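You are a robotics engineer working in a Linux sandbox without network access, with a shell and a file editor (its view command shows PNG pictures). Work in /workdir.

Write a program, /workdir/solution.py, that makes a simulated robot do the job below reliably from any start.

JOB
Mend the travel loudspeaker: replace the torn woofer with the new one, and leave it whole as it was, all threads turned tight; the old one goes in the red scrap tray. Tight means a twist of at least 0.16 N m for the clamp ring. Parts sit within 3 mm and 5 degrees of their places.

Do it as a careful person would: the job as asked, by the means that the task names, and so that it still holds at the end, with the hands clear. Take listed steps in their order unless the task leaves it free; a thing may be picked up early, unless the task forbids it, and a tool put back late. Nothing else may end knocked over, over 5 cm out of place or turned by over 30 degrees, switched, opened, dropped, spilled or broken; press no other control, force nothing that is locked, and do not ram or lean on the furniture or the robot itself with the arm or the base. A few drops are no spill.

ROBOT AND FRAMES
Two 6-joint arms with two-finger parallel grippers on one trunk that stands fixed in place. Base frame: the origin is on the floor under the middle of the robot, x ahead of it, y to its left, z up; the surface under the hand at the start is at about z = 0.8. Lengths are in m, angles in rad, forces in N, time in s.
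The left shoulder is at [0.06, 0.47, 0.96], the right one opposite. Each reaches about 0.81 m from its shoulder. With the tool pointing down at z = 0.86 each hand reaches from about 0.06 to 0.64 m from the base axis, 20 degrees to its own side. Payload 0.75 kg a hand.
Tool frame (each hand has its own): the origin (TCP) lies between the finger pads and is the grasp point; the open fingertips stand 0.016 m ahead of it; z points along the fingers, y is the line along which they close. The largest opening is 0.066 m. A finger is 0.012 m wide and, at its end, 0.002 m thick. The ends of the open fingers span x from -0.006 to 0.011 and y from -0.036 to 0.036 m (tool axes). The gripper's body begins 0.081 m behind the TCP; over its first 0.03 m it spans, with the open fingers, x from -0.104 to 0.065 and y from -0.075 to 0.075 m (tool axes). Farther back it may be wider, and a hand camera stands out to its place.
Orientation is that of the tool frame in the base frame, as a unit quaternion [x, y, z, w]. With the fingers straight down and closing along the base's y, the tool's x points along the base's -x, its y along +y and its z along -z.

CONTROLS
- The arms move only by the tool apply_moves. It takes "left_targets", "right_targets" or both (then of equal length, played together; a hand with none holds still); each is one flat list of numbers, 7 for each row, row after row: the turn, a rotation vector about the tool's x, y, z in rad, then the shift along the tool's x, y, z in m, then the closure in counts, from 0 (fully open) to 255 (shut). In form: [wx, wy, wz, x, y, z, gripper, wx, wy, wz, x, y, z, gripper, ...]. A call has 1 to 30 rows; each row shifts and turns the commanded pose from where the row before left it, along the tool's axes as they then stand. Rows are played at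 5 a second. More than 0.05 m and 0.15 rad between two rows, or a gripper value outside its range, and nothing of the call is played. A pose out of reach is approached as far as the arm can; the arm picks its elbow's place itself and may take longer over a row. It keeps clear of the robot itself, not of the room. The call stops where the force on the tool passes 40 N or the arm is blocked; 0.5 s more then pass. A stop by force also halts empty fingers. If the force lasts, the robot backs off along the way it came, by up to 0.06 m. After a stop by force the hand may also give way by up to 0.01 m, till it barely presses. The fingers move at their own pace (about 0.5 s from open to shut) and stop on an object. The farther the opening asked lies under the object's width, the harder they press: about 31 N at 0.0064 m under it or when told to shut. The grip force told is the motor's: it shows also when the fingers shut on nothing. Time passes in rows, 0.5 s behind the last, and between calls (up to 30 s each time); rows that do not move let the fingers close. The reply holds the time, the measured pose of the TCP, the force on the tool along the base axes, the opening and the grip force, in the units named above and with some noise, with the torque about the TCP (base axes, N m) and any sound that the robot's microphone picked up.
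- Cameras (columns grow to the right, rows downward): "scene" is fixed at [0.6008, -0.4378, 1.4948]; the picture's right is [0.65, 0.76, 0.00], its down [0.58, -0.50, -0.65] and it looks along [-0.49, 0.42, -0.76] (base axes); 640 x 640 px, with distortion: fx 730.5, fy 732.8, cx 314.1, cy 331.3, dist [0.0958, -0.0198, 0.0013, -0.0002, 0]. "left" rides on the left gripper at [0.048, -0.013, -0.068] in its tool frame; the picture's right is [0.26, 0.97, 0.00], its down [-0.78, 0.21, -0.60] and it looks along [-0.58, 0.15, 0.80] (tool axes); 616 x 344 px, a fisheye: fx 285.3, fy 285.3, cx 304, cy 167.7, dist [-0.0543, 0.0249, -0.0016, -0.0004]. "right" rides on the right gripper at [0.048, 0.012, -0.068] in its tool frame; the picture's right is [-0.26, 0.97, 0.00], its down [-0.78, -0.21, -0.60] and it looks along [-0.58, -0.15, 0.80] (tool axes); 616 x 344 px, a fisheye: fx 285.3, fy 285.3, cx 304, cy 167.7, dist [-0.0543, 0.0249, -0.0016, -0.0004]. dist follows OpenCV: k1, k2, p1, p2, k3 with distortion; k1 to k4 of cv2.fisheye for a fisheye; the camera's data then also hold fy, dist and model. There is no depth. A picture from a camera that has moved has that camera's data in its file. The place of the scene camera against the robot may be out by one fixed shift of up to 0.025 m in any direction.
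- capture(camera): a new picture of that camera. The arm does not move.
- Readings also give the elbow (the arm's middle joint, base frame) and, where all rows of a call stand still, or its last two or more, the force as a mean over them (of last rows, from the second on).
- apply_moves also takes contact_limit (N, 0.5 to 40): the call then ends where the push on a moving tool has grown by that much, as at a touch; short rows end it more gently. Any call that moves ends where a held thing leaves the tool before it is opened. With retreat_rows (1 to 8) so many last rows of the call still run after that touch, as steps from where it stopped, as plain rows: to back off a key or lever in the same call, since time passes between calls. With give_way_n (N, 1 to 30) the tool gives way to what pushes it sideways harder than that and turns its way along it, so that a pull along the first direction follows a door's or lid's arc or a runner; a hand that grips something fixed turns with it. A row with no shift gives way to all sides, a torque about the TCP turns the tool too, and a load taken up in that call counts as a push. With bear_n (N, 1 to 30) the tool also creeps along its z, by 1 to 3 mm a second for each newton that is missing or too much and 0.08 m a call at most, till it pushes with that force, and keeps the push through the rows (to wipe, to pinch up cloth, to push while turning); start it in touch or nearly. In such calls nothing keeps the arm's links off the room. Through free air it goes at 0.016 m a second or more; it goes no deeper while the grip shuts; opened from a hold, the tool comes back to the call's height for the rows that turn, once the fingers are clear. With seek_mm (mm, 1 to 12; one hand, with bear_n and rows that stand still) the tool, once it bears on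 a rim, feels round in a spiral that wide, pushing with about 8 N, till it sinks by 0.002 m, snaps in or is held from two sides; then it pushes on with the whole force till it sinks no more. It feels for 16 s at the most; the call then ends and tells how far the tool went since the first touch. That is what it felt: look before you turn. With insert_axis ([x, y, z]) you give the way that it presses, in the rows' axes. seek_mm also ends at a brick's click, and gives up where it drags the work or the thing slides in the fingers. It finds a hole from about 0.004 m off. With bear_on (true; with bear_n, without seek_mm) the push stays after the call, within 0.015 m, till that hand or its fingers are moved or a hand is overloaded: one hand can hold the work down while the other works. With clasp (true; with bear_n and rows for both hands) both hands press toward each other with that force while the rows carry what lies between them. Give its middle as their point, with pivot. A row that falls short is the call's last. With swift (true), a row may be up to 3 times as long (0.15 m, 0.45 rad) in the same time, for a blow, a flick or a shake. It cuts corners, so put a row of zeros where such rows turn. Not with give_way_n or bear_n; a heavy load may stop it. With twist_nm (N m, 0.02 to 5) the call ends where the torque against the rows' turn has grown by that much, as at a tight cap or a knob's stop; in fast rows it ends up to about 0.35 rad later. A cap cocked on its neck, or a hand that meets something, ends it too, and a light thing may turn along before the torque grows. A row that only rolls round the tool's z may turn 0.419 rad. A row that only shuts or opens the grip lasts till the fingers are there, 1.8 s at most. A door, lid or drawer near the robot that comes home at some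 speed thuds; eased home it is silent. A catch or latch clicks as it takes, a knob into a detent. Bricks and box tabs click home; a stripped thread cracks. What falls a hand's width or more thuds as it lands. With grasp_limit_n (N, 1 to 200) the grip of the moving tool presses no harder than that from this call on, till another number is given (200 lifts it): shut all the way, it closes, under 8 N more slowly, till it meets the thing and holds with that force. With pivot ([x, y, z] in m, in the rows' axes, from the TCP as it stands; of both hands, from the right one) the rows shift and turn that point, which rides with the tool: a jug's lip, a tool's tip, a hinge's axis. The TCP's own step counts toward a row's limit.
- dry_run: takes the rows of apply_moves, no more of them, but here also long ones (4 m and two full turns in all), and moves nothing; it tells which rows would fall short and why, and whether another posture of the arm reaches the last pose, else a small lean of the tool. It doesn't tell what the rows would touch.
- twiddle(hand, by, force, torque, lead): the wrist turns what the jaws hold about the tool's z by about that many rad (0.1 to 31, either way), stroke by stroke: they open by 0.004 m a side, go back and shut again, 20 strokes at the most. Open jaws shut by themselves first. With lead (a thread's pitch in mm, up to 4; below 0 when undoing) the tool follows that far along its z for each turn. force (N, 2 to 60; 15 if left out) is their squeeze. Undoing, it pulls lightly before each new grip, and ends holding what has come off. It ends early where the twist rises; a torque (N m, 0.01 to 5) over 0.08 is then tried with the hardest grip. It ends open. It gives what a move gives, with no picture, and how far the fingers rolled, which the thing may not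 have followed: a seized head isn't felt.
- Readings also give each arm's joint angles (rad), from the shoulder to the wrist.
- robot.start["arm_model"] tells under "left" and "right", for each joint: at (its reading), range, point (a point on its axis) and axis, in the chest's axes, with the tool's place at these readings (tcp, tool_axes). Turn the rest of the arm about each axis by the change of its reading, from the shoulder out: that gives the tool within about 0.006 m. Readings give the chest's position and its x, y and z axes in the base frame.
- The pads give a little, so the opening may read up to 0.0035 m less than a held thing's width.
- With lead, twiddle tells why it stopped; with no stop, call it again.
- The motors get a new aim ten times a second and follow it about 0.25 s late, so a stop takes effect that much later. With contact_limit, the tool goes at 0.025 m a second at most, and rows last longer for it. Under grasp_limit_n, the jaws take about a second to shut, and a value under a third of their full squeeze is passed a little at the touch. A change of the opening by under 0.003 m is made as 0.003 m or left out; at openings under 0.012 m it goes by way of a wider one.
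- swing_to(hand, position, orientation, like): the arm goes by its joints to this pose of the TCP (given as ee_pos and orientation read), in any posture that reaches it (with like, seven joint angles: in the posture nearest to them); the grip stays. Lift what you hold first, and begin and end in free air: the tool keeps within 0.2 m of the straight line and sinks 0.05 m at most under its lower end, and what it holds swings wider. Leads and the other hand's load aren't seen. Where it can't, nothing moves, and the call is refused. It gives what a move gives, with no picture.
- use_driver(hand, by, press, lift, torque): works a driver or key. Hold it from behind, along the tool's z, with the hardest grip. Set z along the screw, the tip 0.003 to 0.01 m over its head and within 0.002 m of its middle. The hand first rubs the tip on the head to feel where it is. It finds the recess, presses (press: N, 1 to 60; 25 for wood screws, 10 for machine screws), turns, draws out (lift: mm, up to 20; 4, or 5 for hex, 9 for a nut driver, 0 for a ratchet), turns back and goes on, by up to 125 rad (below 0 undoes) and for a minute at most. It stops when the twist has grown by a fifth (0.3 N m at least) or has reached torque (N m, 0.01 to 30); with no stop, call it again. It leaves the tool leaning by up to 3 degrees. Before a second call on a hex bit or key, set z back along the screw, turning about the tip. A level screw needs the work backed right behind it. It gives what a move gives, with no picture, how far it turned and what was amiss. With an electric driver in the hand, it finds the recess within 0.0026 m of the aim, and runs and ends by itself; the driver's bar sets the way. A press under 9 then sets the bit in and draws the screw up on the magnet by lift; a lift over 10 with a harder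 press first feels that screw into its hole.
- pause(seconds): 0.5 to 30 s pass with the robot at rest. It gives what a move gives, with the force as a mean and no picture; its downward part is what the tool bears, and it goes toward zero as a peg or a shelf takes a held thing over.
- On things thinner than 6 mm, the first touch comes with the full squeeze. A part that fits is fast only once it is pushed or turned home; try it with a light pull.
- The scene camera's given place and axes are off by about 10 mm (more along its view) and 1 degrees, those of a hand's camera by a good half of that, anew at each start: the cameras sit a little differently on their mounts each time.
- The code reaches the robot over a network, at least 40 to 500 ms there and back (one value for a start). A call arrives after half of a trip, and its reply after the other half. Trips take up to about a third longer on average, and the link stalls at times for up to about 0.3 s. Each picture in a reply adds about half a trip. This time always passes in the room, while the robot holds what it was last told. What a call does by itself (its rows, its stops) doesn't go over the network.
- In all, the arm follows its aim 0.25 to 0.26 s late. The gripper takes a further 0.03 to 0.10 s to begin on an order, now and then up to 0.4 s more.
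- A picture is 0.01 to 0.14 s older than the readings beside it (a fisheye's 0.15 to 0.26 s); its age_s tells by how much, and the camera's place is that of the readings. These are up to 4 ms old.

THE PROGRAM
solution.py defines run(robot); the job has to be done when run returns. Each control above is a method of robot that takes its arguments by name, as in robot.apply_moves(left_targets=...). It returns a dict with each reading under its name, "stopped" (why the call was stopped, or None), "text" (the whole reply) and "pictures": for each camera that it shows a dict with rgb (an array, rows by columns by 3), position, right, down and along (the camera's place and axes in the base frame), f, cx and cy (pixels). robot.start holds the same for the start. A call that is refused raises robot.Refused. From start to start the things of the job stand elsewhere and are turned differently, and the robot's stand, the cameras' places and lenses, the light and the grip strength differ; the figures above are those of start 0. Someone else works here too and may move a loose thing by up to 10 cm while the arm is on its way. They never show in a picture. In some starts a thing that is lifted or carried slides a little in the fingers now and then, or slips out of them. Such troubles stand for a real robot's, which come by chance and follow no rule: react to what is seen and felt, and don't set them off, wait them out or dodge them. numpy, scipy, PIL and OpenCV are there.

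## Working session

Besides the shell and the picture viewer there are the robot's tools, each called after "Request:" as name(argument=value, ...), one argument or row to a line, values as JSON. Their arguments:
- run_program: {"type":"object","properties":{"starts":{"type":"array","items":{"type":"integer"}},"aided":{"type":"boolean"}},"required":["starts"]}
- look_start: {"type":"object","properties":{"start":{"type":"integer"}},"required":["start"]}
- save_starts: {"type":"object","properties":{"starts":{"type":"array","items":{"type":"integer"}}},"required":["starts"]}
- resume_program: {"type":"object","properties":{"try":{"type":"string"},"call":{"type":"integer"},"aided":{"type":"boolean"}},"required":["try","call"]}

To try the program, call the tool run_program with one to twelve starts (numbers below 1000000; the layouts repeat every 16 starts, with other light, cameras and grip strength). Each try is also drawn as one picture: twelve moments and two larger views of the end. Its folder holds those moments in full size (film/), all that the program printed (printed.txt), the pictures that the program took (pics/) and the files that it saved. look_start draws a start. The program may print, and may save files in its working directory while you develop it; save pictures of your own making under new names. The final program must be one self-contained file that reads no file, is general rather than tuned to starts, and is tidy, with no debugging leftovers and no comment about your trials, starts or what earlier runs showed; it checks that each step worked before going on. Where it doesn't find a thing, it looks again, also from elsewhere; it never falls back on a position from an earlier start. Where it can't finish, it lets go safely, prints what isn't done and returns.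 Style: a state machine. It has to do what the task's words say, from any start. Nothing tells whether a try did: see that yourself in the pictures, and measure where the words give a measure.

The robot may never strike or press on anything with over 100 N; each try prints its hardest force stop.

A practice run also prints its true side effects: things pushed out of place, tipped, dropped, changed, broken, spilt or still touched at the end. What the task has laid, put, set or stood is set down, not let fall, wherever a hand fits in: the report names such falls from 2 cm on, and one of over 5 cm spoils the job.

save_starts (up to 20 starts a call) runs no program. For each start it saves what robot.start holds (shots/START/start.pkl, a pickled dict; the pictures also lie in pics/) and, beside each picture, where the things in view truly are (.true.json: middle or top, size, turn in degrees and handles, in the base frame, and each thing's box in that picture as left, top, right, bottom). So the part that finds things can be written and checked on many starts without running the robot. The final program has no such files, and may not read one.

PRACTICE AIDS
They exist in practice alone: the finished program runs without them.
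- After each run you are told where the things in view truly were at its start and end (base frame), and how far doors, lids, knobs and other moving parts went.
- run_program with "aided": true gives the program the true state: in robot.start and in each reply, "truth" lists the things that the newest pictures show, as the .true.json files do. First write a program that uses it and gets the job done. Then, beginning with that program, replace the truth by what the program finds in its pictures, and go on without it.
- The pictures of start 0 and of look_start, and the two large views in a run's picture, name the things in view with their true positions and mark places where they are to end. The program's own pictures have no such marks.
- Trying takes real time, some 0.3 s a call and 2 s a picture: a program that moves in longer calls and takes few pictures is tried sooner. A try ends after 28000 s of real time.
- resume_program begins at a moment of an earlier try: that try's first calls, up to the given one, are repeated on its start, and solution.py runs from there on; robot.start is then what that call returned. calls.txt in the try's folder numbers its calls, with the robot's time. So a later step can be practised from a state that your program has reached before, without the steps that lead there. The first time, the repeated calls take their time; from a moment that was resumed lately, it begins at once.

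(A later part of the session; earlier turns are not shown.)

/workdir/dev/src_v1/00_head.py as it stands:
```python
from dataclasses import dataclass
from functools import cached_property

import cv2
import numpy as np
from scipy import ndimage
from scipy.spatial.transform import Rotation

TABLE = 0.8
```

```bash
cd /workdir; cat dev/src/00_head.py dev/src/40_arm.py dev/src/60_hands.py
```

```text
"""Replaces the woofer of a travel loudspeaker, as a state machine (see Repair, at the end).

The arms' readings are off by millimetres and degrees, so every step is aimed by the hand cameras:
the speaker's case serves as the landmark from which the errors of the readings are learned.
"""
from collections import Counter
from dataclasses import dataclass
from enum import Enum
from functools import cached_property
from itertools import islice

import cv2
import numpy as np
from scipy import ndimage, signal
from scipy.spatial.transform import Rotation

TABLE = 0.8


# ---------------------------------------------------------------- the arms

FRICTION_BAND = np.array([2.5, 18.5, 4.5, 2.5, 4.5, 3.0]) * 1e-3   # how far a joint trails its aim
LEAST_STEP = np.array([1.5, 3.0, 2.0, 2.0, 2.0, 6.0]) * 1e-3
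STIFFNESS = np.array([130.0, 150.0, 370.0, 40.0, 95.0, 40.0])      # N m per rad
WRIST_ROLL = np.eye(6)[5]
WIDEST = 0.066


class Trouble(Exception):
    """A step did not work; the job goes on from what is then seen."""


class Arm:
    """One arm: its readings, the error of those readings, and moves that allow for joint friction."""

    def __init__(self, robot, name, start):
        self.robot, self.name = robot, name
        self.side = 1 if name == "left" else -1
        self.signs = np.array([-self.side, 1, 1, -self.side, 1, -self.side])
        shoulder = np.array(start["arm_model"][name]["point"][1]) @ np.array(start["chest axes"])
        self.chain = Chain(shoulder + start["chest position"])
        self.error = np.zeros(9)        # joint offsets, then a shift of the whole arm
        self.other = None
        self.closure = 0.0
        self.heard = ""
        self.read(start)
        self.aim = self.q.copy()
        self.stated_mount = inverse(self.chain.forward(self.q)) @ View(start["pictures"][name]).frame
        self.mount = self.stated_mount

    def read(self, reply):
        self.q = np.delete(reply[self.name + "_joint angles"], 2) * self.signs
        self.refine(pose(reply[self.name + "_ee_pos"], Rotation.from_quat(reply[self.name + "_orientation"]).as_matrix()))
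        self.opening = reply[self.name + "_grip_width"]
        self.force = np.array(reply[self.name + "_force"])
        self.torque = np.array(reply[self.name + "_ft_torque"])

    def refine(self, read_tool):
        """The stated tool pose is steadier than the stated joint angles."""
        weight = np.array([1, 1, 1, 0.2, 0.2, 0.2])
        rows = self.chain.jacobian(self.q) * weight[:, None]
        miss = gap(read_tool, self.chain.forward(self.q)) * weight
        self.q = self.q + np.linalg.solve(rows.T @ rows + 1e-4 * np.eye(6), rows.T @ miss)

    def tool(self, q=None):
        """Where the tool truly is at these joint readings."""
        return shifted(self.chain.forward((self.q if q is None else q) + self.error[:6]), self.error[6:])

    def joints_for(self, tool, near=None):
        """The joint readings at which the tool truly has that pose, or None."""
        q = self.chain.solve(shifted(tool, -self.error[6:]), None if near is None else near + self.error[:6])
        return None if q is None else q - self.error[:6]

    def sag(self, q):
        lever = np.linalg.norm((self.chain.forward(q)[:3, 3] - self.chain.shoulder)[:2])
        return np.array([0, 0.047 * lever, 0.007, 0, 0, 0])

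    def picture(self):
        return self.robot.capture(camera=self.name)["pictures"][self.name]

    def look(self):
        view = View(self.picture(), self.tool() @ self.mount)
        mask_fingers(view, self.tool(), self.opening)
        return view

    def command(self, method, **arguments):
        reply = getattr(self.robot, method)(**arguments)
        self.read(reply)
        self.other.read(reply)
        self.heard += str(reply.get("heard") or "")
        return reply

    def anchor(self, aim):
        """Command these joint aims outright; rows are relative, and their small errors add up."""
        aim = np.clip(aim, JOINT_LOW + 0.02, JOINT_HIGH - 0.02)
        tool = self.chain.forward(aim)
        try:
            self.command("swing_to", hand=self.name, position=tool[:3, 3].tolist(),
                         orientation=Rotation.from_matrix(tool[:3, :3]).as_quat().tolist(),
                         like=np.insert(aim * self.signs, 2, 0.0).tolist())
            self.aim = aim
        except self.robot.Refused:      # a swing wants more room round the other hand than rows do
            self.play([aim])

    def relax(self):
        """Command the pose at which the arm is at rest where it stands."""
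        self.anchor(self.q - self.sag(self.q))

    def play(self, aims, rest=0, **options):
        """Send the commanded pose through these joint aims; tells whether the twist limit ended the move."""
        aims = list(aims) + [aims[-1]] * rest
        rows, last, ends = [], self.aim, []
        for aim in aims:
            step = gap(self.chain.forward(aim), self.chain.forward(last))
            count = int(max(np.linalg.norm(step[:3]) / 0.045, abs(aim - last).max() / 0.14, np.linalg.norm(step[3:]) / 0.14)) + 1
            if np.allclose(aim[:5], last[:5], rtol=0, atol=1e-9):
                count = int(abs(aim[5] - last[5]) / 0.3) + 1
            ends += list(np.linspace(last, aim, count + 1)[1:])
            last = aim
        for first, second in zip([self.aim] + ends, ends):
            step = inverse(self.chain.forward(first)) @ self.chain.forward(second)
            rows.append([*turn_vector(step[:3, :3]), *step[:3, 3], self.closure])
        for index in range(0, len(rows), 30):
            targets = {self.name + "_targets": np.ravel(rows[index:index + 30]).tolist()}
            reply = self.command("apply_moves", **targets, **options)
            self.aim = ends[index:index + 30][-1]
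            if reply["stopped"]:
                self.aim, self.other.aim = self.q.copy(), self.other.q.copy()
                if "torque" in reply["stopped"]:
                    self.relax()
                    return True
                raise Trouble(f"the {self.name} arm was {reply['stopped'].split(';')[0]}")
            if "out of reach" in reply["text"]:
                raise Trouble(f"the {self.name} arm fell short")
        return False

    def follow(self, path, rest=0):
        """Take the joints along the path, each aimed ahead by the band in which friction holds it."""
        lead, last, aims = np.zeros(6), self.q, []
        for q in path:
            moves = abs(q - last) > LEAST_STEP
            lead, last = np.where(moves, np.sign(q - last) * FRICTION_BAND, lead), np.where(moves, q, last)
            if not aims and len(path) > 1:
                aims.append(self.q + lead - self.sag(self.q))
            aims.append(q + lead - self.sag(q))
        self.play(aims, rest)

    def line(self, tool, step=0.02, start=None):
        """Joint readings along a straight way to that pose, or None where the arm can't follow it."""
        q = self.q if start is None else start
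        first = self.tool(q)
        way = gap(tool, first)
        count = int(max(np.linalg.norm(way[:3]) / step, np.linalg.norm(way[3:]) / 0.12)) + 1
        path = []
        for share in np.linspace(0, 1, count + 1)[1:]:
            q = self.joints_for(nudge(first, way * share), q)
            if joint_room(q) < 0.02:
                return None
            path.append(q)
        return path

    def move(self, tool, step=0.02, rest=0):
        path = self.line(tool, step)
        if path is None:
            raise Trouble(f"the {self.name} arm can't reach its next pose")
        self.follow(path, rest)

    def settle(self, tool, across=0.001, height=0.0015):
        """Move to the pose and trim, with as few joints as will do, until the tool is there."""
        self.anchor(self.aim)
        self.move(tool, step=0.004, rest=1)
        if self.tool()[2, 3] > tool[2, 3] + 0.015:
            raise Trouble(f"something is in the {self.name} hand's way")
        allowed = np.r_[across, across, height, np.radians([0.9, 0.9, 2.0])]
        lead, last, calm = np.zeros(6), np.zeros(6), False
        for slack in np.r_[np.ones(8), np.linspace(1, 2.5, 14)]:
            miss = gap(tool, self.tool()) / allowed
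            there = max(np.hypot(*miss[:2]), abs(miss[2]), np.hypot(*miss[3:5]), abs(miss[5])) < slack + 0.25 * calm
            if there and calm:
                return
            if there:       # a joint that is still aimed ahead would creep on
                neutral = self.q - self.sag(self.q)
                self.play([np.clip(self.aim, neutral - FRICTION_BAND / 2, neutral + FRICTION_BAND / 2)], rest=1)
            else:
                step = self.trim(self.chain.jacobian(self.q + self.error[:6]) / allowed[:, None], miss)
                lead = np.where(step * last > 0, lead + 0.6 * step, 0.8 * np.sign(step) * FRICTION_BAND)
                self.play([self.q + step + lead - self.sag(self.q)], rest=1)
                last = step
            calm = there
        raise Trouble(f"the {self.name} hand doesn't get to its place")

    @staticmethod
    def trim(rows, miss):
        """The joint step that best makes up the miss, given that each joint it moves adds its own scatter."""
        def outcome(used):
            step = np.zeros(6)
            step[used] = np.linalg.lstsq(rows[:, used], miss, rcond=None)[0]
            return ((rows @ step - miss) ** 2).sum() + 0.4 * ((rows * LEAST_STEP)[:, used] ** 2).sum(), step
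        choices = grid(*[[False, True]] * 6)[1:]
        return min(map(outcome, choices), key=lambda found: found[0])[1]

    def set_opening(self, opening, force=200):
        self.closure = float(np.clip(255 * (1 - opening / WIDEST), 0, 255))
        self.play([self.aim], grasp_limit_n=force)

    def grip(self):
        """Shut the fingers softly, so that they centre what they meet, and then firmly."""
        self.set_opening(0.0, force=4)
        self.play([self.aim], rest=1, grasp_limit_n=200)

    def release(self):
        """Open by degrees and with a light downward push, so that nothing drops or is jolted."""
        self.push(-Z * 3)
        self.set_opening(min(self.opening + 0.004, WIDEST))
        self.set_opening(WIDEST)

    def holds(self, part):
        radii = (part.radius, MAGNET_RADIUS) if part in (NEW, TORN) else (part.radius,)
        return self.closure > 0 and any(abs(self.opening + 0.0015 - 2 * radius) < 0.003 for radius in radii)

    def push(self, force, point=None, torques=(0 * Z,)):
        """Make the tool, which something holds where it is, push with that force, through each of the torques."""
        give = self.chain.jacobian(self.q + self.error[:6], point).T / STIFFNESS[:, None]
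        self.play([self.q - self.sag(self.q) + give @ np.r_[force, torque] for torque in torques], rest=1)

    def roll_to(self, angle):
        self.play([self.aim + WRIST_ROLL * (angle - self.q[5])], rest=1)

    def roll_friction(self):
        """The twist that the wrist reads when it rolls clockwise in free air."""
        readings = []
        for _ in range(5):
            self.play([self.aim + WRIST_ROLL * 0.03], rest=1)
            readings.append(self.torque @ -self.tool()[:3, 2])
        return max(*readings, 0.0)

    def screw(self, centre, angle, step=0.13, **options):
        """Turn the hand clockwise about the upright through `centre`, keeping up its push."""
        tool, q, aims = self.tool(), self.q, []
        for turned in np.linspace(0, angle, int(abs(angle) / step) + 2)[1:]:
            q = self.joints_for(pose(centre) @ flat_pose(0, 0, 0, -turned) @ pose(-centre) @ tool, q)
            if joint_room(q) < 0.02:
                raise Trouble(f"the {self.name} arm can't follow the turn")
            aims.append(self.aim + q - self.q)
        return self.play(aims, rest=1, **options)


# ---------------------------------------------------------------- the hands among the things

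PARKED = np.array([0.0, -0.35, 2.0, 0.0, 1.3, 0.0])
FREE_HEIGHT = TABLE + 0.085         # an empty hand travels above everything on the near part of the bench
CARRY_HEIGHT = TABLE + 0.035        # a part is carried low, and raised only over what is in its way
LEANS = np.radians([0, -10, 10, -20, 20, -30, 30])
FULL_LEANS = np.radians([0, -15, 15, -30, 30, -45, 45])
ON_EDGE = np.pi / 2


@dataclass
class Stance:
    """A pose that a hand can take up, and how awkward it is."""
    hand: "Hand"
    tool: np.ndarray
    q: np.ndarray
    balls: np.ndarray
    room: float
    cost: float


def easiest(stances):
    return min(filter(None, stances), key=lambda stance: stance.cost, default=None)


def likeness(q, postures):
    return sum(max(0.0, 1 - np.linalg.norm((q - other) * [1, 1, 1, 1.2, 1.2, 0.6])) for other in postures)


def turns_of(frame, count=12):
    return [frame @ flat_pose(0, 0, 0, 2 * np.pi * index / count) for index in range(count)]


class Hand(Arm):
    """An arm that finds its way among the things, and takes and places them by sight."""

    def __init__(self, cell, name):
        super().__init__(cell.robot, name, cell.robot.start)
        self.cell = cell
        self.sightings = 0
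        self.part = None
        self.held = None        # the held part's frame in the tool's
        self.askew = False      # whether it may have tipped in the fingers by an unknown angle
        self.shunned = []       # joint readings at which a step has failed

    def stretch(self, point):
        return apart(point, self.chain.shoulder)

    def load(self, q=None):
        return self.tool(q) @ self.held

    # ------------------------------------------------ choosing poses

    def stance(self, tool, solids, opening=WIDEST):
        q = self.joints_for(tool)
        if tool[2, 2] > -0.64 or not (posture_ok(q) and posture_ok(self.joints_for(shifted(tool, Z * 0.035)))):
            return None
        balls = arm_balls(self, q, opening)
        room = solid_gap(balls, solids)
        slant = np.arccos(min(-tool[2, :3] @ unit(TIP - self.mount[:3, 3]), 1))
        cost = ((np.pi - tilt_of(tool)) ** 2 + 0.3 * slant ** 2 + 0.1 * abs(q[3]) + 0.01 * q[5] ** 2
                + 25 * max(0.0, 0.015 - room) + max(0.0, 0.9 - q[2]) + max(0.0, 0.6 - q[4])
                + 0.5 * likeness(q, self.shunned))
        if apart(tool[:3, 3], self.cell.case[:3, 3]) < 0.02:    # the camera doesn't see what lies under itself
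            cost += 0.6 * max(0.0, tool[:3, 0] @ self.cell.case[:3, 0] - 0.3)
        return Stance(self, tool, q, balls, room, cost) if room > 0.002 else None

    def grasps(self, part, frame, leans):
        solids, headings = self.cell.obstacles(part, frame), HEADINGS
        if np.sin(tilt_of(frame)) > 0.2:
            headings = np.arctan2(frame[1, 2], frame[0, 2]) + np.array([0, np.pi])
        found = [self.stance(grasp_pose(part, frame, hand_axes(*angles)), solids) for angles in grid(headings, leans)]
        return sorted(filter(None, found), key=lambda stance: stance.cost)

    def presses(self, spot, leans, solids):
        """Stances with the shut fingertips on the spot."""
        axes = [hand_axes(*angles) for angles in grid(HEADINGS, leans)]
        return list(filter(None, [self.stance(placed(spot, each, lowest_corner(each)), solids, 0.0) for each in axes]))

    def placing(self, part, held, targets, start):
        """The easiest stance with the part, held like that, at one of the targets; the grille rather at the first."""
        solids = self.cell.obstacles(part, targets[0])
        found = [self.stance(target @ inverse(held), solids) for target in targets]
        for index, stance in enumerate(found):
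            if stance:
                stance.cost += 0.03 * abs(stance.q[5] - start[5]) + 0.5 * (part is GRILLE and index > 0)
        return easiest(found)

    # ------------------------------------------------ getting about

    def balls(self, q):
        balls = arm_balls(self, q, self.opening)
        if self.part:
            rim = circle(8) * (self.part.radius - 0.006)
            rims = np.r_[rim - Z * 0.006, rim - Z * (self.part.height - 0.006)]
            balls = np.r_[balls, np.c_[apply(self.load(q), rims), np.full(16, 0.006 + 0.012 * self.askew)]]
        return balls

    def raised(self, q, lift):
        return q - np.eye(6)[1] * lift / max(0.15, self.stretch(self.tool(q)[:3, 3]))

    def route(self, waypoints):
        """A way through the joints, raised at the shoulder over whatever lies on it."""
        path, solids = [self.q], self.cell.solids()
        for goal in waypoints:
            distance = np.linalg.norm(gap(self.tool(goal), self.tool(path[-1]))[:3])
            count = int(max((abs(goal - path[-1]) / [1, 1, 1, 1, 1, 1.2]).max() / 0.1, distance / 0.025)) + 1
            path += list(np.linspace(path[-1], goal, count + 1)[1:])
        path = np.array(path)
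        high = path.copy()
        for _ in range(2):
            floor = CARRY_HEIGHT if self.part else FREE_HEIGHT
            high = np.array([self.raised(q, lift_needed(self.balls(q), solids, floor, 0.012)) for q in high])
        high[:, 1] = path[:, 1] - ndimage.maximum_filter1d(path[:, 1] - high[:, 1], 3)
        return [*high, path[-1]]

    def gap_to_other(self, path):
        return ball_gap(np.array([self.balls(q) for q in path]), self.other.balls(self.other.q)).min()

    def travel(self, goal):
        """Through free air to these joint readings, drawn in on the way where the other hand is near."""
        if goal is None or joint_room(goal) < 0.02:
            raise Trouble(f"the {self.name} arm can't reach its next pose")
        start_in, goal_in = (q + (PARKED - q) * [0, 0.45, 0.45, 0, 0, 0] for q in (self.q, goal))
        best = (min(0.004, self.gap_to_other([self.q]) - 0.005), None)
        for detour in ([], [goal_in], [start_in], [start_in, goal_in]):
            path = self.route(detour + [goal])
            if self.gap_to_other(path) > best[0] + 0.002:
                best = (self.gap_to_other(path), path)
            if best[0] > 0.03:
                break
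        if best[1] is None:
            raise Trouble("the hands are in each other's way")
        self.follow(best[1], rest=1)

    def hover(self, tool, height):
        self.travel(self.joints_for(shifted(tool, Z * height)))

    def rise(self, height=0.03):
        """Straight up; where the arm is too stretched for that, by the shoulder alone."""
        self.follow(self.line(shifted(self.tool(), Z * height), 0.005) or [self.raised(self.q, height)], rest=1)

    def park(self):
        goal = np.r_[PARKED[:5], np.clip(self.q[5], -1.5, 1.5)]
        if abs(self.q - goal).max() > 0.1:
            self.travel(goal)

    # ------------------------------------------------ looking

    def viewpoints(self, point, distance):
        """Joint readings at which the camera sees the point past the fingertips, each with the view's slant."""
        camera = self.mount[:3, 3]
        sight = unit(TIP + X * 0.008 - camera)
        for angles in grid(HEADINGS, FULL_LEANS):
            axes = hand_axes(*angles)
            q = self.joints_for(placed(point, axes, camera + sight * distance))
            if posture_ok(q, 0.15) and not lift_needed(self.balls(q), [], FREE_HEIGHT, 0.0):
                yield q, np.arccos(min(-(axes @ sight)[2], 1))

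    def go_to_view(self, point, distance, unlike=()):
        """Bring the camera near the point, in a posture that differs from those in `unlike`; False if out of reach."""
        def cost(choice):
            q, slant = choice
            return slant ** 2 + 0.25 * abs(q - self.q).max() + 0.1 * abs(q[3]) + 3 * likeness(q, unlike)

        for farther in (1.0, 1.25, 1.6, 2.0):
            choices = list(self.viewpoints(point, distance * farther))
            if choices:
                self.other.park()
                self.travel(min(choices, key=cost)[0])
                return True
        return False

    def check_grip(self):
        if not self.holds(self.part):
            raise Trouble(f"the {self.part.name} has slipped from the fingers")

    def check_load(self, view):
        """Make sure that the part is still held, and measure how it now sits in the fingers."""
        self.check_grip()
        if self.part is TORN or not upright(self.load()):
            return
        seen = see_part(view, self.part, self.load(), 0.008, 0.002, 3)
        self.askew = seen is None
        if seen:
            tilted = tilt_of(seen.frame) > np.radians(1.5 if self.part is GRILLE else 4)
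            self.held = inverse(self.tool()) @ (seen.frame if tilted else levelled(seen.frame))

    def sight_case(self, reach=0.012):
        """Look at the case, and at what the hand holds; returns the case's pose and the view."""
        view = self.look()
        if self.part:
            self.check_load(view)
        case = self.cell.sight_case(self, view, reach, [(self.part, self.load())] if self.part else [])
        if case is None:
            self.cell.lose(SPEAKER)
        return case, view

    def sight(self, part, reach, view=None):
        """The pose of a part that lies on the bench or in the tray, or sits in the case."""
        cell, seated = self.cell, part is NECK or self.cell.where[part] is Place.CASE
        if seated and (part in (NECK, TORN) or cell.untouched(part)):
            return self.sight_case(reach)[0] @ pose(Z * part.seat)
        view = view or self.look()
        if seated:
            case = cell.sight_case(self, view, reach)
            if seen := see_part(view, part, cell.seat(part), reach if case is None else 0.008, 0.003, 3):
                return levelled(seen.frame)
            cell.lose(SPEAKER if case is None else part)
        if part is TORN or cell.astray(part):
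            frame = locate([view], part, cell.frames[part], min(reach, 0.02), any_tilt=False)
        else:
            seen = see_part(view, part, cell.frames[part], reach, 0.002, 2) or cell.spot(view, part)
            frame = seen.frame if seen else None
        if frame is None:
            cell.lose(part)
        cell.note(part, frame)
        return levelled(frame) if upright(frame) else frame

    def inspect(self, part, guess):
        """The pose of a part that may lie anyhow, from close views from two sides; or None."""
        views, postures = [], []
        while len(views) < 2 and self.go_to_view(middle_of(part, guess), 0.17, postures):
            postures.append(self.q.copy())
            views.append(self.look())
            self.cell.sight_case(self, views[-1])
        return identify(views, part, guess) if views else None

    # ------------------------------------------------ taking and placing

    def touch(self, tool):
        self.settle(shifted(tool, Z * 0.008), 0.0015, 0.003)
        self.move(shifted(tool, -Z * 0.002), step=0.003, rest=1)

    def reach_for(self, part, stance):
        """Bring the open fingers round the part; returns its pose."""
        known, axes = self.cell.frame_of(part), stance.tool[:3, :3]
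        top = known[2, 3] + (0.0 if upright(known) else extent(part, known[:3, 2])[1])
        depth = top - apply(stance.tool, lowest_corner(axes))[2]
        self.hover(stance.tool, depth + 0.025)
        frame = self.sight(part, 0.03)
        if apart(frame[:3, 3], known[:3, 3]) > 0.02:
            raise Trouble(f"the {part.name} stands elsewhere than planned for")
        self.move(shifted(grasp_pose(part, frame, axes), Z * (depth + 0.007)), rest=1)
        above, frame = frame, self.sight(part, 0.01)
        if apart(frame[:3, 3], above[:3, 3]) > 0.008:
            raise Trouble(f"the {part.name} has moved")
        self.settle(grasp_pose(part, frame, axes))
        return frame

    def clasp(self, part):
        self.grip()
        if not self.holds(part):
            raise Trouble(f"the fingers have not closed on the {part.name}")

    def gripped(self, part, known):
        """The pose of a part that the fingers have closed on, which may have shifted it a little."""
        seen = see_part(self.look(), part, known, 0.008, 0.003, 3)
        return levelled(seen.frame) if seen else known

    def take_up(self, part, held):
        self.part, self.held, self.askew = part, held, False
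        self.cell.where[part] = Place.HAND
        self.cell.handled.add(part)

    def pick(self, part, stance):
        self.other.park()
        frame = self.reach_for(part, stance)
        self.clasp(part)
        self.take_up(part, held_frame(self.tool(), frame))
        self.rise()
        self.check_load(self.look())

    def holding_at(self, frame, height=0.0):
        """The tool's pose at which the held part is that much above the frame."""
        return shifted(frame, Z * height) @ inverse(self.held)

    def bring_over(self, targets, height):
        """Carry the part above the easiest of the targets, which is returned."""
        stance = self.placing(self.part, self.held, targets, self.q)
        if stance is None:
            raise Trouble(f"the {self.name} arm can't bring the {self.part.name} to its place")
        self.hover(stance.tool, height)
        return stance.tool @ self.held

    def lower(self, frame, across=0.003):
        """Lower the part to the frame, and on until it bears on something."""
        self.settle(self.holding_at(frame, 0.006), across, 0.003)
        for depth in (0.006, 0.011, 0.016):
            self.move(self.holding_at(frame, -depth), step=0.003, rest=1)
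            if self.load()[2, 3] > frame[2, 3] - depth + 0.0035:
                return

    def let_go(self):
        part, frame = self.part, self.load()
        self.release()
        self.part = None
        self.cell.note(part, frame)

    def draw_back(self):
        """Let go of whatever isn't being carried, and rise clear of the things."""
        self.relax()
        if self.part and not self.holds(self.part):
            part = self.part
            self.let_go()
            self.cell.where[part] = Place.UNKNOWN
        elif not self.part and self.closure and self.opening > 0.01:
            self.release()
        if lift_needed(self.balls(self.q), self.cell.solids(), TABLE + 0.02, 0.008):
            self.rise()

    def put_down_here(self):
        """Lower the held part till it bears on whatever is under it, and let go."""
        while self.tool()[2, 3] > TABLE:
            height = self.tool()[2, 3]
            self.move(shifted(self.tool(), -Z * 0.015), 0.005, rest=1)
            if self.tool()[2, 3] > height - 0.005:
                break
        self.let_go()
        self.rise()

    def choose_spot(self, hands, suits):
        """A bare spot for the held part and its poses there: upright if it can be, else on its edge, else as it is."""
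        for tilt, room in grid([0.0, ON_EDGE, tilt_of(self.load())], [0.012, 0.0]):
            for spot in islice(self.cell.free_spots(self.part, hands), 8 if room else 60):
                targets = resting(self.part, spot, tilt)
                stance = self.placing(self.part, self.held, targets, self.q)
                if stance and stance.room > room and suits(targets[0]):
                    return spot, targets
        raise Trouble(f"there is no room to set the {self.part.name} down")

    def put_down(self, hands, suits=lambda frame: True):
        """Set the held part down where it is handy for these hands."""
        cell = self.cell
        spot, targets = self.choose_spot(hands, suits)
        target = self.bring_over(targets, CARRY_HEIGHT - TABLE)
        view = self.look()
        self.check_load(view)
        cell.notice(view)
        if min(solid.distance(spot) for solid in cell.solids()) < self.part.radius + 0.008:
            raise Trouble(f"the spot for the {self.part.name} is taken")
        bare, cell.bare = cell.bare, cell.bare & (apart(MAP, spot) > 0.015)     # if this fails, it isn't tried again
        self.lower(target)
        cell.bare = bare
        self.let_go()
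        self.rise()
```

```bash
cd /workdir; cat dev/src/50_cell.py dev/src/30_things.py
```

```text
# ---------------------------------------------------------------- what is known of the arms and the bench

ERROR_SPREAD = np.r_[np.radians([2.5, 1.0, 1.5, 3.5, 3.5, 3.0]), 0.004, 0.004, 0.003]
ROBOT_BASE = Solid(None, pose(), (BENCH_EDGE, 0.65), 0.0, TABLE + 0.035)


class Place(Enum):
    CASE = "seated in the speaker"
    BENCH = "on the bench, or loose on the speaker"
    TRAY = "in the tray"
    HAND = "in a hand"
    UNKNOWN = "out of sight"


class Cell:
    """Where the things are, and one Kalman filter over both arms' reading errors and the case's place."""

    def __init__(self, robot):
        self.robot = robot
        self.left, self.right = self.hands = [Hand(self, name) for name in ("left", "right")]
        self.left.other, self.right.other = self.right, self.left
        self.case = None
        self.doubt = np.diag(np.r_[ERROR_SPREAD, ERROR_SPREAD, 0.02, 0.02, 0.05] ** 2)
        self.where = dict.fromkeys((SPEAKER, NEW, TRAY), Place.UNKNOWN) | dict.fromkeys((GRILLE, RING, TORN), Place.CASE)
        self.frames = {}
        self.handled = {RING}
        self.bare = np.zeros(len(MAP), bool)

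    def case_may_have_moved(self, distance):
        self.doubt[18:, 18:] += np.diag([distance, distance, distance * 8]) ** 2

    def learn(self, arm, seen):
        """Take in a sighting of the case; returns the case's pose as that arm now places it."""
        in_tool = inverse(arm.tool()) @ seen.frame
        first = 9 * self.hands.index(arm)
        rows = np.zeros((6, 21))
        rows[:, first:first + 6] = -arm.chain.jacobian(arm.q + arm.error[:6], seen.frame[:3, 3])
        rows[:3, first + 6:first + 9] = -np.eye(3)
        rows[[0, 1, 5], [18, 19, 20]] = 1
        noise = seen.covariance + np.diag(spread(0.0005, 0.0005, 0.2, 0.25) ** 2)
        self.doubt[first:first + 9, first:first + 9] += np.diag((0.03 * ERROR_SPREAD) ** 2)
        miss = gap(seen.frame, self.case)
        if miss @ np.linalg.solve(rows @ self.doubt @ rows.T + noise, miss) > 30:
            self.case_may_have_moved(0.1)
        total = rows @ self.doubt @ rows.T + noise
        if miss @ np.linalg.solve(total, miss) < 40:
            gain = self.doubt @ rows.T @ np.linalg.inv(total)
            change = gain @ miss
            self.doubt = self.doubt - gain @ rows @ self.doubt
            self.left.error, self.right.error = self.left.error + change[:9], self.right.error + change[9:18]
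            self.case = nudge(self.case, np.array([*change[18:20], 0, 0, 0, change[20]]))
        return arm.tool() @ in_tool

    def case_outline(self, screens=()):
        return case_outline(self.outermost(), screens)

    def measure_case(self, view, reach, screens=()):
        """The best sighting of the case at its known place, else within about `reach`, else anywhere in the view."""
        outline = self.case_outline(screens)
        known = fit_outline(view, self.case, outline, spread(0.004, 0.003, 1.0, 3))
        searched = search_case(view, outline, self.case, reach, min(reach, 0.024), 8 * reach)
        fits = [known, fit_outline(view, searched, outline, spread(0.01, 0.25 * reach, 90 * reach, 6))]
        if not any(fit and fit.share > 0.55 for fit in fits):
            fits.append(find_case(view, outline))
        fits = [fit for fit in fits if fit and fit.share > 0.4 and fit.support >= (20 if fit is known else 50)]
        seen = max(fits, key=lambda fit: fit.support * (1.25 if fit is known else 1), default=None)
        grille = seen and self.untouched(GRILLE) and see_grille(view, seen.frame @ pose(Z * GRILLE.seat), 0.012)
        if grille:
            foot = grille.frame @ pose(-Z * GRILLE.seat)
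            foot = foot @ flat_pose(0, 0, 0, yaw_of(inverse(foot) @ seen.frame))
            tilt = np.degrees(np.sqrt(grille.covariance[3, 3] + grille.covariance[4, 4]))
            firm = fit_outline(view, foot, outline, spread(0.0003, 0.0003, tilt, 3), (3.5, 2.5))
            if firm and firm.support > 0.8 * seen.support:
                return firm
        return seen if seen and np.linalg.eigvalsh(seen.covariance[:3, :3]).max() < 0.0025 ** 2 else None

    def sight_case(self, arm, view, reach=0.012, screens=()):
        """The case's pose as measured in this view, whose own pose is brought up to date; or None."""
        seen = self.measure_case(view, reach, screens)
        if seen is None:
            return None
        neck = self.learn(arm, seen) @ pose(Z * NECK.seat)
        view.frame = arm.tool() @ arm.mount
        arm.sightings += 1
        return levelled(neck) @ pose(-Z * NECK.seat)

    def scene(self):
        """A view from the scene camera, set right by the case where that shows in it."""
        view = View(self.robot.capture(camera="scene")["pictures"]["scene"])
        seen = find_case(view, self.case_outline()) if self.where[SPEAKER] is Place.BENCH else None
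        if seen and np.linalg.norm(gap(self.case, seen.frame)[:3]) < 0.06:
            view.frame = shifted(view.frame, gap(self.case, seen.frame)[:3])
        return view

    def lose(self, part):
        self.where[part] = Place.UNKNOWN
        raise Trouble(f"the {part.name} is not where it was")

    def untouched(self, part):
        """Whether the part still sits in the case exactly as it was found."""
        return self.where[part] is Place.CASE and part not in self.handled

    def outermost(self):
        """The part that covers the others in the case."""
        return next((part for part in (GRILLE, RING, TORN, NEW) if self.where[part] is Place.CASE), NECK)

    def seat(self, part):
        return self.case @ pose(Z * part.seat)

    def frame_of(self, part):
        """Where the part was last known to be, or None."""
        if part is SPEAKER:
            return self.case
        return self.seat(part) if part is NECK or self.where[part] is Place.CASE else self.frames.get(part)

    def note(self, part, frame):
        """Keep in mind that the part lies there, out of its seat."""
        if part is SPEAKER:
            self.where[part], self.case = Place.BENCH, flat_pose(*frame[:2, 3], TABLE, yaw_of(frame))
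            self.case_may_have_moved(0.02)
            return
        self.where[part] = Place.BENCH
        if part is TRAY:
            frame = flat_pose(*frame[:2, 3], TABLE + TRAY.height, yaw_of(frame))
        elif not on_case(part, frame):
            frame = self.grounded(part, levelled(frame) if upright(frame) else frame)
            if self.in_tray(middle_of(part, frame)):
                self.where[part] = Place.TRAY
        self.frames[part] = frame

    def grounded(self, part, frame):
        """The pose, raised or lowered so that the part rests on the bench or on the tray's floor."""
        return shifted(frame, Z * (TABLE + TRAY_FLOOR * self.in_tray(middle_of(part, frame)) - foot_of(part, frame)))

    def astray(self, part):
        """Whether the part has fallen over, or lies loose on the speaker."""
        return (part in PROFILES and self.where[part] in (Place.BENCH, Place.TRAY)
                and (not upright(self.frames[part]) or on_case(part, self.frames[part])))

    def taken(self, point, part):
        """Whether some other part is known to lie at the point."""
        return any(apart(point, self.frames[other][:3, 3]) < 0.025 for other in (GRILLE, RING, TORN, NEW)
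                   if other is not part and self.where[other] in (Place.BENCH, Place.TRAY))

    def spot(self, view, part):
        """A sighting of the part standing anywhere on the bench, or None."""
        return next((seen for seen in spot_part(view, part, TABLE + part.height)
                     if (seen.support >= 100 if part is TRAY else not self.taken(seen.frame[:3, 3], part))), None)

    def clues(self, view, part):
        """Rough poses at which the view seems to show a part that may have fallen, those nearest its last place first."""
        if part is not TORN and (seen := self.spot(view, part)):
            yield self.grounded(part, levelled(seen.frame))
        starts = [self.grounded(part, pose(point)) for point in likely_places(view, part)]
        starts.append(self.case @ pose(X * 0.06 + Z * (CASE_TOP + part.height)))
        if part.seat > self.outermost().seat:
            starts.append(shifted(self.seat(part), Z * 0.005))
        starts = [start for start in starts if view.shows(view.pixels(start[:3, 3]), 15)
                  and ROBOT_BASE.distance(start[:3, 3]) > 0 and not self.taken(start[:3, 3], part)]
        for start in sorted(starts, key=lambda start: apart(start[:3, 3], self.frames.get(part, self.case)[:3, 3]))[:5]:
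            frame = locate([view], part, start, 0.025)
            if frame is not None and not self.taken(frame[:3, 3], part):
                yield start

    def notice(self, view):
        """Bring the places of the tray and the new woofer up to date, where they stand in this view."""
        for part in (TRAY, NEW):
            if self.where[part] in (Place.BENCH, Place.UNKNOWN) and part not in self.handled:
                if seen := self.spot(view, part):
                    self.note(part, seen.frame)

    def in_tray(self, point):
        return TRAY in self.frames and abs(apply(inverse(self.frames[TRAY]), point)[:2]).max() < TRAY.radius

    def solids(self, without=()):
        found = [ROBOT_BASE]
        if self.case is not None:
            outer = self.outermost()
            half = (np.diff(CASE_ENDS)[0] / 2 - CASE_CORNER, CASE_HALF_WIDTH - CASE_CORNER)
            found += [Solid(SPEAKER, self.case @ pose(CASE_MIDDLE), half, CASE_CORNER, TABLE + CASE_TOP + 0.002),
                      Solid(NECK, self.case, (0, 0), outer.radius, TABLE + outer.seat + THREAD_LENGTH * (outer is RING))]
        for part, frame in self.frames.items():
            if part is TRAY and self.where[part] is Place.BENCH:
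                found += [Solid(TRAY, frame @ flat_pose(0, 0, 0, side) @ pose(X * 0.048), (0, 0.048), 0.002, frame[2, 3])
                          for side in np.arange(4) * np.pi / 2]
            elif self.where[part] in (Place.BENCH, Place.TRAY):
                top = frame[2, 3] + extent(part, frame[:3, 2])[1]
                found.append(Solid(part, pose(middle_of(part, frame)), (0, 0), part.radius + 0.004 * self.astray(part), top))
        return [solid for solid in found if solid.owner not in without]

    def obstacles(self, part, frame):
        """What a hand has to keep clear of, when it holds the part there."""
        if apart(frame[:3, 3], self.case[:3, 3]) < 0.02:
            return self.solids([part, SPEAKER, NECK])
        return self.solids([part, SPEAKER] if on_case(part, frame) else [part])

    def map_bench(self, view):
        """Mark as bare bench what looks bright and colourless in this view."""
        pixels = view.pixels(MAP)
        sight = MAP - view.frame[:3, 3]
        near = view.shows(pixels) & (np.linalg.norm(sight, axis=1) < 3 * view.frame[2, 3] - 3 * TABLE)
        self.bare |= near & (sample(view.smooth.min(0) * view.neutral, pixels) > 0.72)

    def bare_radius(self, bare):
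        """For each place of the map, how far the bench is bare all round it."""
        bare = ndimage.binary_closing(bare.reshape(MAP_SHAPE))
        return ndimage.distance_transform_edt(bare).ravel() * MAP_STEP

    def free_spots(self, part, hands):
        """Places where the part can be set down for these hands, the handiest first."""
        room = np.min([solid.distance(MAP) for solid in self.solids([part])], axis=0) - part.radius
        bare = self.bare_radius(self.bare) - part.radius
        cost = apart(MAP, self.case[:3, 3]) + 3 * np.maximum(0.035 - room, 0) + 3 * np.maximum(0.02 - bare, 0)
        cost += 3 * np.maximum(0.05 + part.radius - ROBOT_BASE.distance(MAP), 0)
        for hand in hands:
            cost += 2 * np.maximum(hand.stretch(MAP) - 0.53, 0)
        cost[(room < 0.015) | (bare < 0.004)] = np.inf
        while np.isfinite(cost.min()):
            spot = MAP[cost.argmin()]
            cost[apart(MAP, spot) < 0.02] = np.inf
            if not self.in_tray(spot):
                yield spot


# ---------------------------------------------------------------- the loudspeaker's case
# Its frame stands on the bench under the woofer's axis, with x toward the label.

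CASE_ENDS = (-0.035, 0.097)
CASE_HALF_WIDTH = 0.031
CASE_CORNER = 0.0092
CASE_TOP = 0.042
CASE_BEVEL = 0.0018
CASE_FOOT = 0.005
LABEL = (0.035, 0.093, -0.008, 0.026)
CASE_MIDDLE = X * 0.031


def rounded_rim(x0, x1, half_width, corner):
    """Points round a rectangle with rounded corners, and their outward normals."""
    x0, x1, y = x0 + corner, x1 - corner, half_width - corner
    corners = np.array([[x1, y, 0], [x0, y, 0], [x0, -y, 0], [x1, -y, 0]])
    cores, normals = [], []
    for index in range(4):
        first, last = corners[index], corners[(index + 1) % 4]
        for share in np.linspace(0, 1, 8)[1:-1]:
            cores.append(first)
            normals.append(about_z((index + share) * np.pi / 2)[:, 0])
        for share in np.linspace(0, 1, int(np.linalg.norm(last - first) / 0.0024)):
            cores.append(first + share * (last - first))
            normals.append(about_z((index + 1) * np.pi / 2)[:, 0])
    return np.array(cores) + np.array(normals) * corner, np.array(normals)


def label_rim():
    x0, x1, y0, y1 = LABEL
    corners = np.array([[x1, y1, CASE_TOP], [x0, y1, CASE_TOP], [x0, y0, CASE_TOP], [x1, y0, CASE_TOP]])
    points, normals = [], []
    for index, count in enumerate((30, 18, 30, 18)):
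        first, last = corners[index], corners[(index + 1) % 4]
        points.append(first + np.linspace(0.06, 0.94, count)[:, None] * (last - first))
        normals.append(np.tile(np.cross(Z, unit(last - first)), (count, 1)))
    return np.concatenate(points), np.concatenate(normals)


def case_outline(outermost, screens=()):
    """The case's silhouette and its label's border, less what its outermost part and the parts in `screens` hide.
    A wall that is seen at a grazing angle fades to grey, so its foot has no sharp edge."""
    rim, rim_normals = rounded_rim(*CASE_ENDS, CASE_HALF_WIDTH, CASE_CORNER)
    label, label_normals = label_rim()

    def outline(view, frame):
        eye = apply(inverse(frame), view.frame[:3, 3])
        aside = ((eye - rim) * rim_normals).sum(1)
        slope = np.arctan2(np.maximum(-aside, 0), eye[2] - CASE_TOP)[:, None]
        top = rim + Z * CASE_TOP + CASE_BEVEL * ((np.cos(slope) - 1) * rim_normals + (np.sin(slope) - 1) * Z)
        points = np.r_[np.where(aside[:, None] > 0, rim + Z * CASE_FOOT, top), label]
        normals = np.r_[rim_normals, label_normals]
        hidden = behind(eye, points, pose(), outermost.radius + 0.002, CASE_TOP + 0.002, outermost.seat + 0.004)
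        for part, top in screens:
            hidden |= behind(eye, points, inverse(frame) @ top, part.radius + 0.002, -part.height - 0.001, 0.001)
        vague = np.r_[(aside > 0.03 * eye[2]) & (aside < 0.2 * eye[2]), np.zeros(len(label), bool)]
        images = view.colour[..., 0], view.teal, view.pale, view.dark
        return [Contour(points[used], np.cross(Z, normals[used]), normals[used], *images, weight)
                for used, weight in ((~hidden & ~vague, 1.0), (~hidden & vague, 0.1))]
    return outline


def turned_about(frame, point, yaw):
    return frame @ pose(point) @ flat_pose(0, 0, 0, yaw) @ pose(-point)


def search_case(view, outline, guess, reach, height, yaw):
    """Find the case within about `reach`, `height` (m) and `yaw` (rad) of the guess."""
    frames = [turned_about(guess, CASE_MIDDLE, angle) for angle in span(yaw, 0.09)]
    shifts = grid(span(reach, 0.005), span(reach, 0.005), span(height, 0.012))
    frame = search_outline(view, frames, outline, shifts, 0.004)
    frames = [turned_about(frame, CASE_MIDDLE, angle) for angle in span(0.06, 0.03)]
    shifts = grid(span(0.006, 0.0015), span(0.006, 0.0015), span(min(height, 0.008), 0.004))
    return search_outline(view, frames, outline, shifts, 0.0018)


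def find_case(view, outline):
    """The case anywhere in the picture, from its teal patches."""
    patches = cv2.morphologyEx((view.teal > 0.5).astype(np.uint8), cv2.MORPH_CLOSE, np.ones((7, 7)))
    _, _, stats, centres = cv2.connectedComponentsWithStats(patches)
    found = []
    for index in 1 + np.argsort(-stats[1:, cv2.CC_STAT_AREA])[:5]:
        place = view.on_level(centres[index], TABLE + 0.03)
        if stats[index, cv2.CC_STAT_AREA] < 150 or not in_work_area(place):
            continue
        guess = flat_pose(*place[:2], TABLE) @ pose(-CASE_MIDDLE)
        start = search_case(view, outline, guess, 0.04, 0.0, np.pi)
        seen = fit_outline(view, start, outline, spread(0.02, 0.02, 1.5, 8))
        if seen and seen.support >= 70:
            found.append(seen)
    return max(found, key=lambda seen: seen.support, default=None)


def in_work_area(place):
    return 0.12 < place[0] < 0.75 and abs(place[1]) < 0.55


# ---------------------------------------------------------------- the loose parts
# Their frames stand at the middle of their top face.

@dataclass(frozen=True)
class Part:
    name: str
    radius: float
    height: float
    seat: float = 0.0       # the height of its top over the bench, when it is in its place
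    grip: float = 0.0       # how far below its top the fingertips take it


GRILLE = Part("grille", 0.029, 0.0205, 0.0625, 0.0165)
RING = Part("clamp ring", 0.0255, 0.016, 0.059, 0.012)
TORN = Part("torn woofer", 0.02, 0.025, 0.056, 0.0055)
NEW = Part("new woofer", 0.02, 0.025, 0.056, 0.0065)
TRAY = Part("scrap tray", 0.05, 0.024)
SPEAKER = Part("loudspeaker", 0.066, CASE_TOP)
NECK = Part("neck", 0.022, 0.006, 0.048, 0.0045)
TRAY_FLOOR = 0.004
THREAD_LENGTH = 0.0045
ROUND = circle(72)


def facing(view, frame, points, normals):
    """Which points of an upright wall face the camera."""
    return ((apply(inverse(frame), view.frame[:3, 3]) - points) * normals).sum(1) > 0


def wall_outline(view, frame, rim, normals, depth, *images):
    """A wall's silhouette: its top edge on the far side, its foot on the near side."""
    points = rim - Z * depth * facing(view, frame, rim, normals)[:, None]
    return Contour(points, np.cross(Z, normals), normals, *images)


def circle_outline(radius, depth, normals, *images):
    """A level circle; with a negative radius its normals point inward, as round a hole."""
    return Contour(normals * radius - Z * depth, np.cross(Z, normals), normals, *images)


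def ring_outline(view, frame):
    """Those edges of the ring's top face behind which no wall shows: the far rim, and the near side of the hole."""
    far = ROUND[~facing(view, frame, ROUND * 0.04, ROUND)]
    near = ROUND[facing(view, frame, ROUND * 0.0, ROUND)]
    images = -view.warmth, view.orange, 1 - view.orange, np.maximum(view.yellow, 1 - view.clear)
    return [circle_outline(0.0257, 0.0009, far, *images), circle_outline(-0.0173, 0.0009, -near, *images)]


def new_outline(view, frame):
    return [circle_outline(0.01425, 0.0015, ROUND, -view.warmth, view.yellow, 1 - view.yellow)]


def tray_outline(view, frame):
    rim, normals = rounded_rim(-TRAY.radius, TRAY.radius, TRAY.radius, 0.008)
    return [wall_outline(view, frame, rim, normals, TRAY.height - 0.002, -view.warmth, view.red, 1 - view.red)]


OUTLINES = {RING: ring_outline, NEW: new_outline, TRAY: tray_outline}


def see_part(view, part, guess, reach, height=0.001, tilt=1.0):
    """The part within `reach` of the guess, at about its height (m) and tilt (degrees); or None."""
    if part is GRILLE:
        return see_grille(view, guess, reach) or see_grille(view, guess, reach, bright=True)
    outline, start = OUTLINES[part], guess
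    height = min(height, 0.001) if part is NEW else height      # its cone is too small to tell the distance
    turns, fine = (span(np.pi / 4, 0.13), 0.003) if part is TRAY else ([0.0], 0.0015)
    for wide, step, width in ((reach, 2.4 * fine, 1.4 * fine), (min(reach, 0.006), 0.8 * fine, fine)):
        shifts = grid(span(wide, step), span(wide, step), span(2 * height, 0.005) if height > 0.002 else [0.0])
        shifts = shifts[view.shows(view.pixels(start[:3, 3] + shifts), -20)]
        if not len(shifts):
            return None
        start = search_outline(view, [start @ flat_pose(0, 0, 0, yaw) for yaw in turns], outline, shifts, width)
        turns = np.array(turns)[abs(np.array(turns)) < 0.01]
    best = None
    for shift in np.r_[[0 * X], circle(4) * 0.003]:
        seen = fit_outline(view, shifted(start, shift), outline, spread(0.01, height, tilt, 10))
        if seen and (not best or seen.support > best.support):
            best = seen
        if best and best.share > 0.8:
            break
    return best if best and best.support >= 36 and best.share > (0.7 if part is RING else 0.55) else None


def spot_part(view, part, height):
    """Sightings of the part anywhere in the picture, standing upright with its top at that height."""
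    if part is GRILLE:
        blue = view.colour[..., 2]
        marks = cv2.blur(cv2.morphologyEx(blue, cv2.MORPH_BLACKHAT, np.ones((7, 7))) * view.neutral, (15, 15)) > 0.07
    else:
        marks = {RING: view.orange, NEW: view.yellow, TRAY: view.red}[part] > 0.5
    _, _, stats, centres = cv2.connectedComponentsWithStats(marks.astype(np.uint8))
    found = []
    for index in 1 + np.argsort(-stats[1:, cv2.CC_STAT_AREA])[:20]:
        place = view.on_level(centres[index], height)
        size = (part.radius * view.focal[0] / np.linalg.norm(place - view.frame[:3, 3])) ** 2 * np.pi
        if in_work_area(place) and 0.12 < stats[index, cv2.CC_STAT_AREA] / size < 3:
            found.append(see_part(view, part, pose(place), 0.8 * part.radius))
    return sorted((seen for seen in found if seen and seen.share > 0.75), key=lambda seen: -seen.support)


# ---------------------------------------------------------------- the grille's holes

HOLE_PITCH = 0.0042
HOLE_REACH = 5.8
SIXTH = np.exp(1j * np.pi / 3)
LATTICE = grid(np.arange(-14, 15), np.arange(-14, 15)) @ [1, SIXTH]


def hole_spots(view, bright):
    """The middles of dark spots; with `bright`, also of those through which the bench shines."""
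    blue = view.rgb[..., 2]
    if bright:
        face = cv2.medianBlur(view.rgb.astype(np.uint8), 17).astype(np.float32)
        depth = ndimage.gaussian_filter(np.minimum(abs(view.rgb - face).max(2) / (face.max(2) + 12), 0.3), 1.3) * 2.5
    else:
        around = cv2.morphologyEx(blue, cv2.MORPH_CLOSE, cv2.getStructuringElement(cv2.MORPH_ELLIPSE, (11, 11)))
        depth = ndimage.gaussian_filter((around - blue) / (around + 12), 0.5)
    peaks = np.argwhere((depth == ndimage.maximum_filter(depth, 5)) & (depth > 0.22))
    spots, window = peaks[:, ::-1].astype(float), grid(span(3, 0.5), span(3, 0.5))
    window = window[np.linalg.norm(window, axis=1) <= 3]
    for _ in range(4):
        values = sample(depth, spots[:, None] + window)
        weight = np.clip(values - 0.5 * values.max(1, keepdims=True), 1e-9, None)
        spots += weight @ window / weight.sum(1, keepdims=True)
    return spots[view.shows(spots, 4)]


def number_holes(places):
    """Lattice coordinates of spots given as complex places, and which spots lie on the lattice."""
    steps = places[:, None] - places
    close = (abs(steps) > 0.55 * HOLE_PITCH) & (abs(steps) < 1.4 * HOLE_PITCH)
    order = (close * (steps / (abs(steps) + 1e-9)) ** 6).sum(1)
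    order = (abs(steps) < 2.5 * HOLE_PITCH) @ order
    seed = abs(order).argmax()
    if abs(order[seed]) < 25:
        return None
    near = abs(steps[seed]) < 2.5 * HOLE_PITCH
    guess = (places - places[seed]) / (abs(steps)[near][close[near]].mean() * np.exp(1j * np.angle(order[seed]) / 6))
    x, y = guess.real, guess.imag
    for radius in (1.9, 3.2, 5, 8, 12):
        numbers = LATTICE[abs(guess[:, None] - LATTICE).argmin(1)]
        good = (abs(guess - numbers) < 0.28) & (abs(numbers) < radius)
        terms = np.stack([x * 0 + 1, x, y] + ([x * x, x * y, y * y] if radius > 4 else []), 1)
        guess = terms @ np.linalg.lstsq(terms[good], numbers[good], rcond=None)[0]
    good = (abs(guess - numbers) < 0.2) & ((close & good).sum(1) >= 2)
    counts = (abs(numbers[good, None] - LATTICE) < HOLE_REACH).sum(0)
    if np.sort(counts)[-2] > counts.max() - 2:
        return None
    numbers = numbers - LATTICE[counts.argmax()]
    return numbers, good & (abs(numbers) < HOLE_REACH)


def see_grille(view, guess, reach, bright=False):
    """The grille's pose from its holes, at the one of its six equal turns nearest the guess."""
    spots = hole_spots(view, bright)
    back = inverse(guess)
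    eye, rays = apply(back, view.frame[:3, 3]), view.rays(spots) @ back[:3, :3].T
    places = (eye + rays * eye[2] / np.maximum(-rays[:, 2:], 1e-3))[:, :2] @ [1, 1j]
    near = abs(places) < HOLE_REACH * HOLE_PITCH + reach
    numbered = number_holes(places[near]) if near.sum() >= 40 else None
    if numbered is None:
        return None
    numbers, good = numbered
    numbers, places, spots = numbers[good], places[near][good], spots[near][good]
    scale, middle = np.polyfit(numbers, places, 1)
    numbers = numbers * np.exp(1j * (np.angle(scale) - wrap(np.angle(scale), np.pi / 3))) * HOLE_PITCH
    holes = np.repeat(np.c_[numbers.real, numbers.imag, np.zeros(len(numbers))], 2, axis=0)
    frame = guess @ flat_pose(middle.real, middle.imag, 0, wrap(np.angle(scale), np.pi / 3))
    edges = np.tile(np.eye(2), (len(spots), 1)), np.repeat(spots, 2, axis=0), 1.0
    for cutoff in (40, 4, 1.2):
        frame, covariance, miss = adjust(view, frame, frame, spread(1, 1, 90, 90), apply(frame, holes), *edges, cutoff, 0.0)
    support = int((np.linalg.norm(miss.reshape(-1, 2), axis=1) < 0.7).sum())
    return Sighting(frame, covariance / 16, support, support / 121) if support >= 50 else None
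```

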